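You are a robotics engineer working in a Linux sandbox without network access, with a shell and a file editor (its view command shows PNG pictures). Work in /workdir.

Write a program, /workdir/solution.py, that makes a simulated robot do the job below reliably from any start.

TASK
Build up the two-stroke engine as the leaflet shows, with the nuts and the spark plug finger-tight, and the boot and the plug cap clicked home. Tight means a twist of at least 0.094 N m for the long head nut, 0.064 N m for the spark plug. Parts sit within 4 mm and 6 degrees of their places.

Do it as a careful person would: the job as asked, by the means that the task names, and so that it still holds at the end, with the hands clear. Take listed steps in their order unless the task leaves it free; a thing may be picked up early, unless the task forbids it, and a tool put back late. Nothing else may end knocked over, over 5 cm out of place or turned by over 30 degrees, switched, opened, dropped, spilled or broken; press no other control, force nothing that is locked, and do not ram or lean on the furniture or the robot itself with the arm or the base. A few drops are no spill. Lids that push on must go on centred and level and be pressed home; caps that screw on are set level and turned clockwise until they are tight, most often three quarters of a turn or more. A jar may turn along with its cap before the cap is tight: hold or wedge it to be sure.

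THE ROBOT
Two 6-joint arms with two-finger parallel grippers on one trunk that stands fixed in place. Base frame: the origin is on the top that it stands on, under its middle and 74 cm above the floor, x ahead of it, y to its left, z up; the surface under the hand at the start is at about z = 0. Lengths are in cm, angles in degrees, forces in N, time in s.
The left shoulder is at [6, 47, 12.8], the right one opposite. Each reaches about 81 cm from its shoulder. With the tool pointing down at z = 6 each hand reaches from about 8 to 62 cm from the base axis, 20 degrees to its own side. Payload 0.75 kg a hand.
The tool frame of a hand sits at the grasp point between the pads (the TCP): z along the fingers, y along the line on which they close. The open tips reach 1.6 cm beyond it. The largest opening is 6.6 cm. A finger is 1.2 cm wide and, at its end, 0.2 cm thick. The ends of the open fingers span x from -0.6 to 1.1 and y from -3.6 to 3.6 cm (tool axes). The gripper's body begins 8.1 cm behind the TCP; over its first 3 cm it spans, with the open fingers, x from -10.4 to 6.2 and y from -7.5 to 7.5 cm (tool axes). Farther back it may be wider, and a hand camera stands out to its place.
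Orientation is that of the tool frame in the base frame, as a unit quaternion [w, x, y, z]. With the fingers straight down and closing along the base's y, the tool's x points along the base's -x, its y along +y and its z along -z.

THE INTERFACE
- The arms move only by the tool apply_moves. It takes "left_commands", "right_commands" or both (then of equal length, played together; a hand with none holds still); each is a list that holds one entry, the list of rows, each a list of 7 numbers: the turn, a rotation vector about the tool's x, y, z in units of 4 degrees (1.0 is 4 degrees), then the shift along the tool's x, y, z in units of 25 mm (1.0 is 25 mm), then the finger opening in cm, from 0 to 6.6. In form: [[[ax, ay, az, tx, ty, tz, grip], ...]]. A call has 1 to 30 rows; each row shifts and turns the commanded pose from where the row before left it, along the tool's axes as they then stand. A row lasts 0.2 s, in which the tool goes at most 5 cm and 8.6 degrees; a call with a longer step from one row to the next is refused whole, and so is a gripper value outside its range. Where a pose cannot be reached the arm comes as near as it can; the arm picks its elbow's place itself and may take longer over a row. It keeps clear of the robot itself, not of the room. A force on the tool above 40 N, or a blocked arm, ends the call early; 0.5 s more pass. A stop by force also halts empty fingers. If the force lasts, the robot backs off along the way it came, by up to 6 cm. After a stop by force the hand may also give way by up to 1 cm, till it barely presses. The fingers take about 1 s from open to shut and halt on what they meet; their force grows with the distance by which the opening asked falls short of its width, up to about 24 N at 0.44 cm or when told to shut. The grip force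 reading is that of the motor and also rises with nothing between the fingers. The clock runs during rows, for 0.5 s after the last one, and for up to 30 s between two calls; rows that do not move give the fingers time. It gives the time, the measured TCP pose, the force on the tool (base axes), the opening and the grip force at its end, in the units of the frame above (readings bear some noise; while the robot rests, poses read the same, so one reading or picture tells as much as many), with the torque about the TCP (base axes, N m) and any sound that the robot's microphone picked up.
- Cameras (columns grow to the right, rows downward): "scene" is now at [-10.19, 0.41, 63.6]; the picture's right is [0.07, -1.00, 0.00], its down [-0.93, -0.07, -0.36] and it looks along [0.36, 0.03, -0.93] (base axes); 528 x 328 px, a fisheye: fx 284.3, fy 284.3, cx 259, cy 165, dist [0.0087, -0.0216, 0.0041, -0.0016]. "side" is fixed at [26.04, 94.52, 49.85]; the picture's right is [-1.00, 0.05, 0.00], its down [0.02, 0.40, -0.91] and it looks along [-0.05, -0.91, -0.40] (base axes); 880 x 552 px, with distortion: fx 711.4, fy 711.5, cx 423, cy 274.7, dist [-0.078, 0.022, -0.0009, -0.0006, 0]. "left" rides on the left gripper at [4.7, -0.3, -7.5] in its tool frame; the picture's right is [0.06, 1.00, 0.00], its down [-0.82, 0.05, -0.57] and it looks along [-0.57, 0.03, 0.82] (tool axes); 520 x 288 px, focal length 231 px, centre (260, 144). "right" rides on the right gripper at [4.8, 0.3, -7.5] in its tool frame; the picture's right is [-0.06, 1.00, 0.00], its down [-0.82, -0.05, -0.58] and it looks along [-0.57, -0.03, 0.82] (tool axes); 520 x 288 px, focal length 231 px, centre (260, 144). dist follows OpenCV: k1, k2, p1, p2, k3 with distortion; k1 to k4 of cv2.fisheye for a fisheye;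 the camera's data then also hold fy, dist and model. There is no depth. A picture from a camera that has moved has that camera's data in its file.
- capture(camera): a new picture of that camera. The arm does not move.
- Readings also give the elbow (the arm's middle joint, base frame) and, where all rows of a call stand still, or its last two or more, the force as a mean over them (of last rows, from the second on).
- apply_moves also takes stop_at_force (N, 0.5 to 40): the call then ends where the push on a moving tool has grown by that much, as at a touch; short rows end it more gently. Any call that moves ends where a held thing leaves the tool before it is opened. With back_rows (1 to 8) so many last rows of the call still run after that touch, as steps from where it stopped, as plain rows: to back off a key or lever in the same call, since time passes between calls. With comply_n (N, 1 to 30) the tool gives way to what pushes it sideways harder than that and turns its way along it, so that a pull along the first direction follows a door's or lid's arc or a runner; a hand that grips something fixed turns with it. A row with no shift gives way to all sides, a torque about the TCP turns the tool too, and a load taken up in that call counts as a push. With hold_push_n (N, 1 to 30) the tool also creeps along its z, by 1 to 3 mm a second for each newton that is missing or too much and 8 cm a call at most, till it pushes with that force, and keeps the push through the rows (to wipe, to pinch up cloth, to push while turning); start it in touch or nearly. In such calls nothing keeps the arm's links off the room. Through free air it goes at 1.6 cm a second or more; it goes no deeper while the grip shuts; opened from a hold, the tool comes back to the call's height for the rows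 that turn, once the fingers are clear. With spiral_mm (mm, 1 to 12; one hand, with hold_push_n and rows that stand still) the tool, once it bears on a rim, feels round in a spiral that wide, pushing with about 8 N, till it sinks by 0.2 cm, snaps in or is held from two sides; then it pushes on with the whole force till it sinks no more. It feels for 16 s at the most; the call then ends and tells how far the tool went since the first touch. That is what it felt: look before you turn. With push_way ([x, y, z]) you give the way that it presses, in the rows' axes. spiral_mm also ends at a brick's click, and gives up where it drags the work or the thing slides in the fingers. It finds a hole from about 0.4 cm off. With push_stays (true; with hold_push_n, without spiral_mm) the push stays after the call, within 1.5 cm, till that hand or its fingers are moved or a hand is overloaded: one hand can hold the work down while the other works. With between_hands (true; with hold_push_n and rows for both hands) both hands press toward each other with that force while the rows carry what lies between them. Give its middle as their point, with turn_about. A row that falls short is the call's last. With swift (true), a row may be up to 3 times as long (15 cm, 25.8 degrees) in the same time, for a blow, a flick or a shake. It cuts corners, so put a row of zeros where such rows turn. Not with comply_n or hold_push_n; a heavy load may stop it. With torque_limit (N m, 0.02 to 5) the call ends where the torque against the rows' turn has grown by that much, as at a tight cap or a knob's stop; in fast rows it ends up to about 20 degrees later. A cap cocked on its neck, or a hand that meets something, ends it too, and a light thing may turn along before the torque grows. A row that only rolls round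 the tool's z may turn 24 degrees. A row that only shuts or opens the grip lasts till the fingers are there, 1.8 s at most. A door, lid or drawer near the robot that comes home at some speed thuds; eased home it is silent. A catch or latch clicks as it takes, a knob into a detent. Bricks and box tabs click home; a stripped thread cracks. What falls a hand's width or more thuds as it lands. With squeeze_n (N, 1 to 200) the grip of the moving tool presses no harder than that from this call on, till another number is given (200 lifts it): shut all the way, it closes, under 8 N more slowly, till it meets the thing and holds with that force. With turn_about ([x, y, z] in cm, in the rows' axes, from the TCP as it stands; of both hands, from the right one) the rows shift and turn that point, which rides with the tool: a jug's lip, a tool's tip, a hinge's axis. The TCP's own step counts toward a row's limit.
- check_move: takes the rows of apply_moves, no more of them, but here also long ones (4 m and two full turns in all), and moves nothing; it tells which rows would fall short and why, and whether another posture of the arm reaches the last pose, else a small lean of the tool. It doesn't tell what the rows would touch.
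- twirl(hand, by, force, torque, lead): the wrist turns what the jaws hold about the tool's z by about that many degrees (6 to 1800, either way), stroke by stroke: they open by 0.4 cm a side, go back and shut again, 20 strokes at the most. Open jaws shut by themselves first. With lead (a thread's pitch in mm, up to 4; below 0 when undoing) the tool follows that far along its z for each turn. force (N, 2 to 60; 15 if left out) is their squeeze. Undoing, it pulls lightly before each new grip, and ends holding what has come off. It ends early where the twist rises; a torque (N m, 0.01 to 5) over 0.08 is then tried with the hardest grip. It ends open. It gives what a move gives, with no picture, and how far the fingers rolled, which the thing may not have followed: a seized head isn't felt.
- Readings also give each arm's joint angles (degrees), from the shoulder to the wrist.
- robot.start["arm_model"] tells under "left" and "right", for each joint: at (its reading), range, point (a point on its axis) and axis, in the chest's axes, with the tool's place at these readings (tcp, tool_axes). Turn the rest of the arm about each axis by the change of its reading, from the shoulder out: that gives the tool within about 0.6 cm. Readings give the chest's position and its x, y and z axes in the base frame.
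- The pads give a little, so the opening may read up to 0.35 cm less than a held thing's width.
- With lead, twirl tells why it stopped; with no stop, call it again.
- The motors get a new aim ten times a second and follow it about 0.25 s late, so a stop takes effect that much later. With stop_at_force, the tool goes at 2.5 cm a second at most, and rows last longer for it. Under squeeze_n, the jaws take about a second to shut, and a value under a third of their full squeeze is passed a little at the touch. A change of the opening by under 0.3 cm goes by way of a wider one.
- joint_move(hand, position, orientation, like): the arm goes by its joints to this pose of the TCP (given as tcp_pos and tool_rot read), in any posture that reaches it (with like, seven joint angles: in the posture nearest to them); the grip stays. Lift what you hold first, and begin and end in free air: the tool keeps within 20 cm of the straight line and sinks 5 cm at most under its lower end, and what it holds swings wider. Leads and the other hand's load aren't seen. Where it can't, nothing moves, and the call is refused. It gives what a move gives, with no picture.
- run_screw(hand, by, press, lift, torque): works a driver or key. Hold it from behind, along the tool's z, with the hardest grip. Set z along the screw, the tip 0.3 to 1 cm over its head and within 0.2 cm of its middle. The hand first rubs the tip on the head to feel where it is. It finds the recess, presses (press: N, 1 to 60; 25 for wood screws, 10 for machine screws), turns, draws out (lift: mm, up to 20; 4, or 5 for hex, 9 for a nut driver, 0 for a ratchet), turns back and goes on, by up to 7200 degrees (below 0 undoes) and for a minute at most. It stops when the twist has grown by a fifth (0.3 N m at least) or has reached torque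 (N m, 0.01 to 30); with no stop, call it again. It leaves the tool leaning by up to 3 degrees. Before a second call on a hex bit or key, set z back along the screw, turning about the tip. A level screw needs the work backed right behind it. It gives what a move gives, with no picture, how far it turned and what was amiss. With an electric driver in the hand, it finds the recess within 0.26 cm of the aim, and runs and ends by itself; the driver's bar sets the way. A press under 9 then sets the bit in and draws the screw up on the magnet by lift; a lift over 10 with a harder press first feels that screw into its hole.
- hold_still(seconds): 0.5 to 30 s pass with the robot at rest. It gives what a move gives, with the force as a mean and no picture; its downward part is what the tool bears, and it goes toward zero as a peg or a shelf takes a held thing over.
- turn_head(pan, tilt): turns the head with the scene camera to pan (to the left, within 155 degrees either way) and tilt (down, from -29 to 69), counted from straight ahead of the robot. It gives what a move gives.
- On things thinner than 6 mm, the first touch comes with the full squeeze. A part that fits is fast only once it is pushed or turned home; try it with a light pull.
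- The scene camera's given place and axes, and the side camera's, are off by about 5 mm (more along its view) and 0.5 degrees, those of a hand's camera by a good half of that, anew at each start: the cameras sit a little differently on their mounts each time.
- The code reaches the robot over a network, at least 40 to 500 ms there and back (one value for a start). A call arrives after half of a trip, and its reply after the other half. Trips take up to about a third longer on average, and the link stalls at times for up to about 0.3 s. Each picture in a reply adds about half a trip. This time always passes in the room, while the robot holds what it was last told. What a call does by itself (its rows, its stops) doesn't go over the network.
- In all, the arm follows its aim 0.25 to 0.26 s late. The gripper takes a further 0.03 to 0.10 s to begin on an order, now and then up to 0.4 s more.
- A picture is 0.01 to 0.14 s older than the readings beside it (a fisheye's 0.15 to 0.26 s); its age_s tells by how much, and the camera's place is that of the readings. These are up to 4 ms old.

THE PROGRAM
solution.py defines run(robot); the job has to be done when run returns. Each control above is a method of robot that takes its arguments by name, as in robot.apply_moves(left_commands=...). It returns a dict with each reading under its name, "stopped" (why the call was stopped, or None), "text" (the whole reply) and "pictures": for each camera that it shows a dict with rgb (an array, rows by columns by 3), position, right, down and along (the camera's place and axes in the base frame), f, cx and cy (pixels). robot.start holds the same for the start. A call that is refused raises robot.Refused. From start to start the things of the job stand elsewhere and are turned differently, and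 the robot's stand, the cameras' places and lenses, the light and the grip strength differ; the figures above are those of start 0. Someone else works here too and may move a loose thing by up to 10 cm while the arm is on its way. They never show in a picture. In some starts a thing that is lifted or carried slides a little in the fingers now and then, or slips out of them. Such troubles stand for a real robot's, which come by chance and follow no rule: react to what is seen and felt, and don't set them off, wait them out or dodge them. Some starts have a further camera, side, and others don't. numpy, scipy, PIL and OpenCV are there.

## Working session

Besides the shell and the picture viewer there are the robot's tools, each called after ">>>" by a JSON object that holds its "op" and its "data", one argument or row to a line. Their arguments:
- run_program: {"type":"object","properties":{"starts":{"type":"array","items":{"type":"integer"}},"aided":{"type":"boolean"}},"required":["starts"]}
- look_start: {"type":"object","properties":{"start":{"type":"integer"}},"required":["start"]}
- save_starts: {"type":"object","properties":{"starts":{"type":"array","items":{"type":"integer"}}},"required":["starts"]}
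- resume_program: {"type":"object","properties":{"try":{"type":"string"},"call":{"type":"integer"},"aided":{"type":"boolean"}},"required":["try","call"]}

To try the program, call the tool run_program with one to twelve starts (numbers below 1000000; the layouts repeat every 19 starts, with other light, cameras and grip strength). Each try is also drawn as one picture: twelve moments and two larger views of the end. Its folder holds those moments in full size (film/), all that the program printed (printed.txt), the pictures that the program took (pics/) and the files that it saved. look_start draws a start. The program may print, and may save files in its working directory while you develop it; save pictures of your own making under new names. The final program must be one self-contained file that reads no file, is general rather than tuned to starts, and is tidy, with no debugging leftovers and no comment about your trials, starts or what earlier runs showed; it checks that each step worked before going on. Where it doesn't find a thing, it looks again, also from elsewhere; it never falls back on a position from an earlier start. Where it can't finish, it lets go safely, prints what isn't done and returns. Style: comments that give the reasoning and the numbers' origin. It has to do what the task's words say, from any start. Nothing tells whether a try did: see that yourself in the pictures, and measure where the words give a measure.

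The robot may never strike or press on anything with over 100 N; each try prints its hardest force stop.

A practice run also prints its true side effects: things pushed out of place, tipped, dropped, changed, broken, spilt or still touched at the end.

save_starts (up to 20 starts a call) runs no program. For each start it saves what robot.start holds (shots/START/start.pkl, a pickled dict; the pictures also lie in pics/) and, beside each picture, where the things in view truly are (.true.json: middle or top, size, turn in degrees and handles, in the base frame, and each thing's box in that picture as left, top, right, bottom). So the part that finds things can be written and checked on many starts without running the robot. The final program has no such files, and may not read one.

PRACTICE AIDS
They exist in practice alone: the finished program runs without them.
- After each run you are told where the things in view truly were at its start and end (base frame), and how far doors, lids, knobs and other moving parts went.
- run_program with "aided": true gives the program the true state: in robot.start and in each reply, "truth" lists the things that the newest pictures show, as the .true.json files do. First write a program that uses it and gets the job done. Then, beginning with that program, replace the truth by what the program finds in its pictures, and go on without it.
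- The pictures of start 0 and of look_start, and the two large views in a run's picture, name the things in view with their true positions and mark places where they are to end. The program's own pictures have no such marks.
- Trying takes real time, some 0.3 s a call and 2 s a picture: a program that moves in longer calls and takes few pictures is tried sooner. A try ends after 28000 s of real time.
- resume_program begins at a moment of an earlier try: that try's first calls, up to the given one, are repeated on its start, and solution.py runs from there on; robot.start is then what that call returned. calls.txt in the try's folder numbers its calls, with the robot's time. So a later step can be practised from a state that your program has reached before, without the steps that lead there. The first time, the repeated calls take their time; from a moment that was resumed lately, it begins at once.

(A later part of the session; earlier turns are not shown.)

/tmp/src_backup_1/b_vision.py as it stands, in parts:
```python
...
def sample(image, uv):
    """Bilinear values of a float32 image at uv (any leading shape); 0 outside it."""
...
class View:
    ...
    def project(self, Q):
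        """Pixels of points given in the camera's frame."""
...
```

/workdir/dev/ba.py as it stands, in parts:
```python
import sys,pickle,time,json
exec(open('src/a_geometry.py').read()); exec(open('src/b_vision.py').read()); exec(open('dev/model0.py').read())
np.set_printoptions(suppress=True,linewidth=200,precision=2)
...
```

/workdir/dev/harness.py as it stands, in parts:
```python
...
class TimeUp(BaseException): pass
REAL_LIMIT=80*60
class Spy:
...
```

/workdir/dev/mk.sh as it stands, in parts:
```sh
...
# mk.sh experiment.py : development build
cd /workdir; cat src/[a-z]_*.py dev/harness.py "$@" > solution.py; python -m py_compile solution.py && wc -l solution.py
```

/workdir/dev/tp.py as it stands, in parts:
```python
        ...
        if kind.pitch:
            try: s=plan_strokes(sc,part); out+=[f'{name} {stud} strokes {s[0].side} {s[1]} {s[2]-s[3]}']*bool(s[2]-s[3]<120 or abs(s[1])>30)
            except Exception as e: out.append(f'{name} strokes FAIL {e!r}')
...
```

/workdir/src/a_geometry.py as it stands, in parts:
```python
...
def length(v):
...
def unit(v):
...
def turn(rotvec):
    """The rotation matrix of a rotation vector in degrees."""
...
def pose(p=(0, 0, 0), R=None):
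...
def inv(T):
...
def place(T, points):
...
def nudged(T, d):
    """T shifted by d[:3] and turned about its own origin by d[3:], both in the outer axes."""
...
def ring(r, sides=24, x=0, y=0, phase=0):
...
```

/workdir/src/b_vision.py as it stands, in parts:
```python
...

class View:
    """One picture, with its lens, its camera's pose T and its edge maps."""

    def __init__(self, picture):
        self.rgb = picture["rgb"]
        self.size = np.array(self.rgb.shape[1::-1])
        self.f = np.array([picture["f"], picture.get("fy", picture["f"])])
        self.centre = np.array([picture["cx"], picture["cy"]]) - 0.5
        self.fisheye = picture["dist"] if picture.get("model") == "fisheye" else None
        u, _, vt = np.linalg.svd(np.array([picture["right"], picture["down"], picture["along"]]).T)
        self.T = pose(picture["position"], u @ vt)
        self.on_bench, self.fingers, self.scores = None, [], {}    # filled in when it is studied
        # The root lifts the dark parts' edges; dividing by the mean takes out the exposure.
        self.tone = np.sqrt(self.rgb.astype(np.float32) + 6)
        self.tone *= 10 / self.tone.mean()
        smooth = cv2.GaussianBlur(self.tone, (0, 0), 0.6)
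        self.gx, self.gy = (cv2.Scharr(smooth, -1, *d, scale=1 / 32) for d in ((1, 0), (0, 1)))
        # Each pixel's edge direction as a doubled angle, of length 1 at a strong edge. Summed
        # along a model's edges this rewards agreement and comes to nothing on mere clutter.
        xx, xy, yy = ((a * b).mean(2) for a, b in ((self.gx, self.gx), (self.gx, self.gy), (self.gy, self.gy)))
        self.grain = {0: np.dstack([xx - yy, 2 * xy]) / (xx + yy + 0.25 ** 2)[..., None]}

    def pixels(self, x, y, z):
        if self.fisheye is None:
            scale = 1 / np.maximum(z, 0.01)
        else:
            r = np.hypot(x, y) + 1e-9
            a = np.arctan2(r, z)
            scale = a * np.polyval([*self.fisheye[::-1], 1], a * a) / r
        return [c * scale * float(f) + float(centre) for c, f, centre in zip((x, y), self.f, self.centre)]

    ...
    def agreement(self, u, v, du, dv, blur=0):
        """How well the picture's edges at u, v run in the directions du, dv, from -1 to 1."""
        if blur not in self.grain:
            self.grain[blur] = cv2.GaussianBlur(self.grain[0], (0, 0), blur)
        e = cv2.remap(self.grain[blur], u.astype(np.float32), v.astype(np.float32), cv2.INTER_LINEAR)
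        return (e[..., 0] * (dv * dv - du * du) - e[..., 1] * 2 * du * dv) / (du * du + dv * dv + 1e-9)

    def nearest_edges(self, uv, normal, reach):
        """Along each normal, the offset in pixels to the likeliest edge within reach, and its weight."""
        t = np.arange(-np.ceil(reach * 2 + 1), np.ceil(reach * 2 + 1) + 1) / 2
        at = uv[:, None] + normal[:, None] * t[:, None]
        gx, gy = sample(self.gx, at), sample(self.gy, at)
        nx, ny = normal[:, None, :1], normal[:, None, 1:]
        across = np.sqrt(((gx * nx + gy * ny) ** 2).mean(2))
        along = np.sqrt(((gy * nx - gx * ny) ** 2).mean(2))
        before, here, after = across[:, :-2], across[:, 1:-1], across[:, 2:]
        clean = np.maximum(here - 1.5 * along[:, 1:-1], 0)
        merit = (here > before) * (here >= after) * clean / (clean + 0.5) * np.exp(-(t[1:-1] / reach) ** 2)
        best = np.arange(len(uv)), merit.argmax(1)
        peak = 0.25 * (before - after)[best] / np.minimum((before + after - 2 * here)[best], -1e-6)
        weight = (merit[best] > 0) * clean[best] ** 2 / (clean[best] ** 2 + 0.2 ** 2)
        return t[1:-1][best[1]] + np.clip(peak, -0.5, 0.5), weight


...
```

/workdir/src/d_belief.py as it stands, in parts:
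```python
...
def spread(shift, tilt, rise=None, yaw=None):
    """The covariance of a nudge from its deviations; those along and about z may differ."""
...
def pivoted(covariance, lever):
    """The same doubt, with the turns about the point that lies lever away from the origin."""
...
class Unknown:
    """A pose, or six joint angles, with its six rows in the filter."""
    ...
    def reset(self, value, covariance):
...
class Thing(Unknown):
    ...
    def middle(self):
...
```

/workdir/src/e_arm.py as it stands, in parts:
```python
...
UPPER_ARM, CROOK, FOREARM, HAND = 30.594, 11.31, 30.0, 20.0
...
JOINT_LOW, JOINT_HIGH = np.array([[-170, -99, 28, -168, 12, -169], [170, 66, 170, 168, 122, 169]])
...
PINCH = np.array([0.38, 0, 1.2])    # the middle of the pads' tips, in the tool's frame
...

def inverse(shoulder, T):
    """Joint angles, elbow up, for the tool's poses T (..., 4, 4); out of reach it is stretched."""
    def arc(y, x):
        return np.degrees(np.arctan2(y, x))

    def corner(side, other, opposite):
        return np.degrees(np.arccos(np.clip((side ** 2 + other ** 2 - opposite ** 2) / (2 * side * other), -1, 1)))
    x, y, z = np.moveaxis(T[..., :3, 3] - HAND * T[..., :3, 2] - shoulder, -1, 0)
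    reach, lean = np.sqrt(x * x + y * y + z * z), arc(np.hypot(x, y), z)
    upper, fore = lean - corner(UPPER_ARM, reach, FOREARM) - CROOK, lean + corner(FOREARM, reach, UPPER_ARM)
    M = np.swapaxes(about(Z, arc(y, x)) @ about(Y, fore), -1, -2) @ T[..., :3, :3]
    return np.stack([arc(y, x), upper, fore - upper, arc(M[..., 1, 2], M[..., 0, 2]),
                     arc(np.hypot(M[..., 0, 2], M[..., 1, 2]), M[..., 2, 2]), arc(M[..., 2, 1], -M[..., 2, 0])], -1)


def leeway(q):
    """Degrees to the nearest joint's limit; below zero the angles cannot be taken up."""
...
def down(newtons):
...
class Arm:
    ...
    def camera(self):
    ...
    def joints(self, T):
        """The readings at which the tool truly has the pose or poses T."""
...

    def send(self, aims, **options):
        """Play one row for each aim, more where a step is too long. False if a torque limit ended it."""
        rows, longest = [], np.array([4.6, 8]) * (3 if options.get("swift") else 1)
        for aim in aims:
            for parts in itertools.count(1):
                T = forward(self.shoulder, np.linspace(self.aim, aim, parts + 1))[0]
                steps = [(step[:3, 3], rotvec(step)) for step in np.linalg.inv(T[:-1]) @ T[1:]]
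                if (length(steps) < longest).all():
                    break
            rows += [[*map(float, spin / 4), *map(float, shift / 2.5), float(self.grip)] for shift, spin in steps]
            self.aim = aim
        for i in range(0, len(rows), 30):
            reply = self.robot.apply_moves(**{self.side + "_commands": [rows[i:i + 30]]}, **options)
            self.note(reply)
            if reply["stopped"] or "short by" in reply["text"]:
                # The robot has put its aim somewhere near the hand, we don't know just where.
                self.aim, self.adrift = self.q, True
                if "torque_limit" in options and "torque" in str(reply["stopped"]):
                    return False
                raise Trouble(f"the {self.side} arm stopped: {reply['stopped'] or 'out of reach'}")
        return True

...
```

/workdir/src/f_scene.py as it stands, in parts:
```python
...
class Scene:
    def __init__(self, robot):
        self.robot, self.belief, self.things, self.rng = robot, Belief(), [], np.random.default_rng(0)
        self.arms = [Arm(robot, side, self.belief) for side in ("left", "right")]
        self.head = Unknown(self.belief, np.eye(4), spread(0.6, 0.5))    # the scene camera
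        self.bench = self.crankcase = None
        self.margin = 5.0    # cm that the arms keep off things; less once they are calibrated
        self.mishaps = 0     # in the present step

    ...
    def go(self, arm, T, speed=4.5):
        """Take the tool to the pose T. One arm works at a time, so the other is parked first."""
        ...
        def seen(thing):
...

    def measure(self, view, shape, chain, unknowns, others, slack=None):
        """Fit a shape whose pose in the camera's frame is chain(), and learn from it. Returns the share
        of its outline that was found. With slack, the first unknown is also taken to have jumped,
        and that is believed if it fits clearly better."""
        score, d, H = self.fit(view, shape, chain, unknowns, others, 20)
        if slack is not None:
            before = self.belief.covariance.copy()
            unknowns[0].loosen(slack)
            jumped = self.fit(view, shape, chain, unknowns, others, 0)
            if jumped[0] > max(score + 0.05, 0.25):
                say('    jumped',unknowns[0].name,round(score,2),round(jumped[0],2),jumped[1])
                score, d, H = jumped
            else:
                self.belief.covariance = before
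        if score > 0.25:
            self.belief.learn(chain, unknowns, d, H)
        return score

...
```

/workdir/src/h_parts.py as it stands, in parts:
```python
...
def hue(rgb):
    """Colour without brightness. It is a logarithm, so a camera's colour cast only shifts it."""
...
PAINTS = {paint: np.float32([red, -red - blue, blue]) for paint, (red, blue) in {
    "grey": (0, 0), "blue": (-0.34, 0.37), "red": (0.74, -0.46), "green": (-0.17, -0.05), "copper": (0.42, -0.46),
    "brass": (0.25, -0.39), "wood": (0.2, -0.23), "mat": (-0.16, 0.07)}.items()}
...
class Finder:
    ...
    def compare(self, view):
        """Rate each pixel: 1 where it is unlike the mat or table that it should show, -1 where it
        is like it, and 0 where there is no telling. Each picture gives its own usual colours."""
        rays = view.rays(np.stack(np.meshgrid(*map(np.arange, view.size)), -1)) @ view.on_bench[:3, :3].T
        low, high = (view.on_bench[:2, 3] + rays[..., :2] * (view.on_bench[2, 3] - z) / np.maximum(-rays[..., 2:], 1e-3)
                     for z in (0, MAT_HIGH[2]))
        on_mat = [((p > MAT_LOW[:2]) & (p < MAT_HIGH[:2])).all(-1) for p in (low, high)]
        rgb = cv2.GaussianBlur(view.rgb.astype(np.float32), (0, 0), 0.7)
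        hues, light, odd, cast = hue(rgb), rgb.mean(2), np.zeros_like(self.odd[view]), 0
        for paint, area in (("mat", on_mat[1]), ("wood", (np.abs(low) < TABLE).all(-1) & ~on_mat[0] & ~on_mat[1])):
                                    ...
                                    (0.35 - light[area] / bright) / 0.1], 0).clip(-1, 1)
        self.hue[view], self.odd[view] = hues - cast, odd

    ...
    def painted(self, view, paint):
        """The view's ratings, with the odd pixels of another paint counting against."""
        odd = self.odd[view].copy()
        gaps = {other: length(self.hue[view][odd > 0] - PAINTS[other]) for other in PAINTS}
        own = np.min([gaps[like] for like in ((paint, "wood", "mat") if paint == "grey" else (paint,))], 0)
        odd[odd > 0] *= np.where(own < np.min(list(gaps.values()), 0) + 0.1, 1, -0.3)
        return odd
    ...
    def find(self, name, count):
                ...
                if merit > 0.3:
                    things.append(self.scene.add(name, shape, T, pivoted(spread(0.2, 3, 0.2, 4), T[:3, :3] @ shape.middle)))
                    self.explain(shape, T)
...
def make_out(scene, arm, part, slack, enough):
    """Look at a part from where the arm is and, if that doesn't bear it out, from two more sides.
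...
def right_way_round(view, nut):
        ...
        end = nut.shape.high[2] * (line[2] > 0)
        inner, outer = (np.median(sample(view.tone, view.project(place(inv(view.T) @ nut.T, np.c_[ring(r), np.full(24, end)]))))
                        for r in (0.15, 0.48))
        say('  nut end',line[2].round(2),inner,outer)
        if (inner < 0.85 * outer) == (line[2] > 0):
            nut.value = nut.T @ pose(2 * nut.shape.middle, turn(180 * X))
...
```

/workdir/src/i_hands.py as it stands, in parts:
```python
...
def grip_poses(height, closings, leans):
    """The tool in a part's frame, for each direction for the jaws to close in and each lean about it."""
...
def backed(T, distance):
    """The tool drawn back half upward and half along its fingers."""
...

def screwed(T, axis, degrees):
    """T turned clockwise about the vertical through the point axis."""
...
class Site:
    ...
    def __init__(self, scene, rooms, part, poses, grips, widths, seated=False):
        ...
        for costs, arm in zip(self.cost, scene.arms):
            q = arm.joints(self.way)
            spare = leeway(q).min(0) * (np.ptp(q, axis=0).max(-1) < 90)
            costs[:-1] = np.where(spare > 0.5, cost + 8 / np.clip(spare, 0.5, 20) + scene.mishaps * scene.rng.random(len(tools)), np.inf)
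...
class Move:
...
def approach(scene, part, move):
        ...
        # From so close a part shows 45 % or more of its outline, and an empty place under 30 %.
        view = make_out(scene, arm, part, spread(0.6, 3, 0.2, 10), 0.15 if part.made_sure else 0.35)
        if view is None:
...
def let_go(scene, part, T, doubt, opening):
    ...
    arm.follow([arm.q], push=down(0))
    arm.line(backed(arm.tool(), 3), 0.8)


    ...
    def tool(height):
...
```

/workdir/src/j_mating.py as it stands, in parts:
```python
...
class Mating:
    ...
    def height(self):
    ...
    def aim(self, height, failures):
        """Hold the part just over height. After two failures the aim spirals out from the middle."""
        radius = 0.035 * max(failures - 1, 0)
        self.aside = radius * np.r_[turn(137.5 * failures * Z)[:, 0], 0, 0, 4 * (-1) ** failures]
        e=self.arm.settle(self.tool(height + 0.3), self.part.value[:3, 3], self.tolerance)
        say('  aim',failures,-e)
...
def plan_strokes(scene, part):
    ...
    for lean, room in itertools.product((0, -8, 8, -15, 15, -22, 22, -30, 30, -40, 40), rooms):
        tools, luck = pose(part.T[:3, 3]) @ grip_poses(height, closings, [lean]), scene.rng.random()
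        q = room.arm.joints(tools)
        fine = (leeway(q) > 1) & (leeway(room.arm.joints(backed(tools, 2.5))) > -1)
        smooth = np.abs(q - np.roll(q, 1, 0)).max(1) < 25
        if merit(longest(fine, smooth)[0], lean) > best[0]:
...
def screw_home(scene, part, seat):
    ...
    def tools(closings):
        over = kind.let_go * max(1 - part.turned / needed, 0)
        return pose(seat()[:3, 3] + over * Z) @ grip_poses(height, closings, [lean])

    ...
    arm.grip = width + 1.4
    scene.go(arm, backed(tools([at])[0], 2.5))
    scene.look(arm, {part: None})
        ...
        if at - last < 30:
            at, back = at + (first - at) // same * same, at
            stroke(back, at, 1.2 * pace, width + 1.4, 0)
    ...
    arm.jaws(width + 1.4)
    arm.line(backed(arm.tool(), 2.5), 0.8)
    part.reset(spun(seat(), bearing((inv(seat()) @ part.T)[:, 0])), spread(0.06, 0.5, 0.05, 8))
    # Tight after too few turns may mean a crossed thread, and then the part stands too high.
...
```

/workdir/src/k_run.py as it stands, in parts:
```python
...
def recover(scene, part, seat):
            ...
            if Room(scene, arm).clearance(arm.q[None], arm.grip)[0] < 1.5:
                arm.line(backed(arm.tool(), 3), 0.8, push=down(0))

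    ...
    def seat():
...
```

```bash
cd /workdir; cp -r src /tmp/src_backup_2; python - <<'E'
import re
def sub(f,a,b,n=1):
    s=open(f).read(); assert s.count(a)>=1,(f,a); assert n is None or s.count(a)==n,(f,a,s.count(a)); open(f,'w').write(s.replace(a,b))
f='src/b_vision.py'
sub(f,'''class View:
    """One picture, with its lens, its camera's pose T and its edge maps."""
''','''@functools.lru_cache(5)
def edge_maps(view):
    """A view's two gradients, and its grain by blur. They are big, so only the last few are kept."""
    # The root lifts the dark parts' edges; dividing by the mean takes out the exposure.
    tone = np.sqrt(view.rgb.astype(np.float32) + 6)
    smooth = cv2.GaussianBlur(tone * (10 / tone.mean()), (0, 0), 0.6)
    gx, gy = (cv2.Scharr(smooth, -1, *d, scale=1 / 32) for d in ((1, 0), (0, 1)))
    # The grain is each pixel's edge direction as a doubled angle, of length 1 at a strong edge.
    # Summed along a model's edges it rewards agreement and comes to nothing on mere clutter.
    xx, xy, yy = (np.einsum("...i,...i", a, b) / 3 for a, b in ((gx, gx), (gx, gy), (gy, gy)))
    return gx, gy, {0: np.dstack([xx - yy, 2 * xy]) / (xx + yy + 0.25 ** 2)[..., None]}


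class View:
    """One picture, with its lens and its camera's pose T."""
''')
s=open(f).read(); a=s.index("        # The root lifts the dark parts' edges; dividing by the mean takes out the exposure.\n        self.tone"); b=s.index("\n    def pixels"); open(f,'w').write(s[:a]+s[b:])
sub(f,'''        if blur not in self.grain:
            self.grain[blur] = cv2.GaussianBlur(self.grain[0], (0, 0), blur)
        e = cv2.remap(self.grain[blur],''','''        grain = edge_maps(self)[2]
        if blur not in grain:
            grain[blur] = cv2.GaussianBlur(grain[0], (0, 0), blur)
        e = cv2.remap(grain[blur],''')
sub(f,"gx, gy = sample(self.gx, at), sample(self.gy, at)","gx, gy = (sample(gradient, at) for gradient in edge_maps(self)[:2])")
f='src/h_parts.py'
sub(f,"self.hue[view], self.odd[view] = hues - cast, odd","self.hue[view], self.odd[view] = (np.nonzero(odd > 0), hues[odd > 0] - cast), odd")
sub(f,'''        odd = self.odd[view].copy()
        gaps = {other: length(self.hue[view][odd > 0] - PAINTS[other]) for other in PAINTS}''','''        odd, (pixels, hues) = self.odd[view].copy(), self.hue[view]
        gaps = {other: length(hues - PAINTS[other]) for other in PAINTS}''')
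sub(f,"odd[odd > 0] *= np.where(own","odd[pixels] *= np.where(own")
sub(f,'''        inner, outer = (np.median(sample(view.tone, view.project(place(inv(view.T) @ nut.T, np.c_[ring(r), np.full(24, end)]))))
                        for r in (0.15, 0.48))''','''        rings = [view.project(place(inv(view.T) @ nut.T, np.c_[ring(r), np.full(24, end)])) for r in (0.15, 0.48)]
        inner, outer = (np.median(sample(np.float32(view.rgb), uv)) for uv in rings)''')
sub(f,"(inner < 0.85 * outer)","(inner < 0.7 * outer)")
sub(f,"pivoted(spread(0.2, 3, 0.2, 4), T[:3, :3] @ shape.middle)","pivoted(spread(0.2, 3, 0.07, 4), T[:3, :3] @ shape.middle)")
f='src/i_hands.py'
sub(f,"view = make_out(scene, arm, part, spread(0.6, 3, 0.2, 10),","view = make_out(scene, arm, part, spread(0.6, 3, 0.1, 10),")
sub(f,"q = arm.joints(self.way)\n","q = np.array([arm.joints(way) for way in self.way])\n")
sub(f,"    arm.line(backed(arm.tool(), 3), 0.8)\n","    draw_back(arm)\n")
sub(f,'''def screwed(T, axis''','''def draw_back(arm):
    """Take the open fingers off the part between them."""
    arm.line(arm.within_reach(backed(arm.tool(), 3)), 0.8, push=down(0))


def screwed(T, axis''')
f='src/e_arm.py'
sub(f,'''def inverse(shoulder, T):
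    """Joint angles, elbow up, for the tool's poses T (..., 4, 4); out of reach it is stretched."""
    def arc(y, x):
        return np.degrees(np.arctan2(y, x))

    def corner(side, other, opposite):
        return np.degrees(np.arccos(np.clip((side ** 2 + other ** 2 - opposite ** 2) / (2 * side * other), -1, 1)))
''','''def corner(side, other, opposite):
    """The angle between two sides of a triangle."""
    return np.degrees(np.arccos(np.clip((side ** 2 + other ** 2 - opposite ** 2) / (2 * side * other), -1, 1)))


def inverse(shoulder, T):
    """Joint angles, elbow up, for the tool's poses T (..., 4, 4); out of reach it is stretched."""
    def arc(y, x):
        return np.degrees(np.arctan2(y, x))
''')
sub(f,'''    def send(self, aims''','''    def within_reach(self, T):
        """The pose or poses T, tipped about the pinch toward the shoulder as far as the elbow needs."""
        reach = (UPPER_ARM + FOREARM) * np.cos(np.radians(JOINT_LOW[2] + 4 + self.errors.value[2] - CROOK) / 2)
        T, away = T @ pose(PINCH), T[..., :3, 3] - place(self.base.value, self.shoulder)
        now = corner(1, 1, length(unit(away) - T[..., :3, 2]))
        tips = np.maximum(now - corner(length(away), HAND, reach), 0)[..., None] * unit(np.cross(T[..., :3, 2], away))
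        T[..., :3, :3] = Rotation.from_rotvec(tips, degrees=True).as_matrix() @ T[..., :3, :3]
        return T @ pose(-PINCH)

    def send(self, aims''')
f='src/f_scene.py'
sub(f,'''        self.bench = self.crankcase = None
''','''        self.seeming = Unknown(self.belief, np.zeros(6), spread(0, 0))    # how far off a thing only looks
        self.bench = self.crankcase = None
''')
sub(f,'''    def measure(self, view, shape, chain, unknowns, others, slack=None):
        """Fit a shape whose pose in the camera's frame is chain(), and learn from it. Returns the share
        of its outline that was found. With slack, the first unknown is also taken to have jumped,
        and that is believed if it fits clearly better."""
''','''    def measure(self, view, shape, seen, unknowns, others, slack=None):
        """Fit a shape whose pose in the camera's frame is seen(), and learn from it. Returns the share
        of its outline that was found. With slack, the first unknown is also taken to have jumped,
        and that is believed if it fits clearly better."""
        def chain():
            return nudged(seen(), self.seeming.value)
        # Blur and glints shift an outline by up to a pixel, so a small thing's size tells little of its distance.
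        line = np.r_[place(seen(), shape.middle), 0, 0, 0]
        line *= 0.8 * length(line) / (view.f[0] * shape.radius) * (shape.radius < 3.8)
        self.seeming.reset(np.zeros(6), np.outer(line, line))
        unknowns = [*unknowns, self.seeming]
''')
f='src/j_mating.py'
sub(f,'''        """Hold the part just over height. After two failures the aim spirals out from the middle."""
        radius = 0.035 * max(failures - 1, 0)
        self.aside = radius * np.r_[turn(137.5 * failures * Z)[:, 0], 0, 0, 4 * (-1) ** failures]
''','''        """Hold the part just over height. After two failures the aim spirals out from the middle, and from
        the first on it goes to and fro along the line of sight, where the part's place is least sure."""
        radius, sight = 0.035 * max(failures - 1, 0), unit(self.part.middle - self.arm.camera()[:3, 3])
        self.aside = radius * np.r_[turn(137.5 * failures * Z)[:, 0], 0, 0, 4 * (-1) ** failures]
        self.aside[:2] += 0.13 * (0, 1, -1, 2)[failures % 4] * sight[:2] * (self.part.shape.radius < 3.8)
''')
sub(f,'''        tools, luck = pose(part.T[:3, 3]) @ grip_poses(height, closings, [lean]), scene.rng.random()
        q = room.arm.joints(tools)
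        fine = (leeway(q) > 1) & (leeway(room.arm.joints(backed(tools, 2.5))) > -1)
''','''        square, luck = pose(part.T[:3, 3]) @ grip_poses(height, closings, [lean]), scene.rng.random()
        tools = room.arm.within_reach(square)
        q = room.arm.joints(tools)
        # The pads toe in by 6 degrees, so up to that much askew it is still their tips that pinch.
        fine = (leeway(q) > 1) & (length((tools - square)[:, :3, 2]) < np.radians(5.5))
''')
sub(f,"return pose(seat()[:3, 3] + over * Z) @ grip_poses(height, closings, [lean])","return arm.within_reach(pose(seat()[:3, 3] + over * Z) @ grip_poses(height, closings, [lean]))")
sub(f,"scene.go(arm, backed(tools([at])[0], 2.5))","scene.go(arm, arm.within_reach(backed(tools([at])[0], 2.5)))")
sub(f,"at, back = at + (first - at) // same * same, at","at, back = at + (first + 2 - at) // same * same, at")
sub(f,"    arm.line(backed(arm.tool(), 2.5), 0.8)\n","    draw_back(arm)\n")
sub('src/k_run.py',"arm.line(backed(arm.tool(), 3), 0.8, push=down(0))","draw_back(arm)")
sub('dev/harness.py',"REAL_LIMIT=80*60","REAL_LIMIT=125*60")
E
dev/mk.sh; sed -i 's/\*bool(s\[2\]-s\[3\]<120 or abs(s\[1\])>30)/*bool(s[2]-s[3]<300 or abs(s[1])>30)/' dev/tp.py
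(/usr/bin/time -f %MkB python dev/tp.py 1,6,7,13 2>&1 | cut -c1-150) & (/usr/bin/time -f %MkB python dev/m.py 5 2>&1 | tail -5| cut -c1-400); wait
```

```text
2338 solution.py
bash: line 266: /usr/bin/time: No such file or directory
bash: line 266: /usr/bin/time: No such file or directory
```

```bash
cd /workdir; (setsid nohup bash -c 'for i in $(seq 1 300); do echo $(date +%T) $(free -m | sed -n 2p); sleep 30; done' > /tmp/free.txt 2>&1 &) ; sleep 1; cat /tmp/free.txt
```

```text
bash: line 140: setsid: command not found
```

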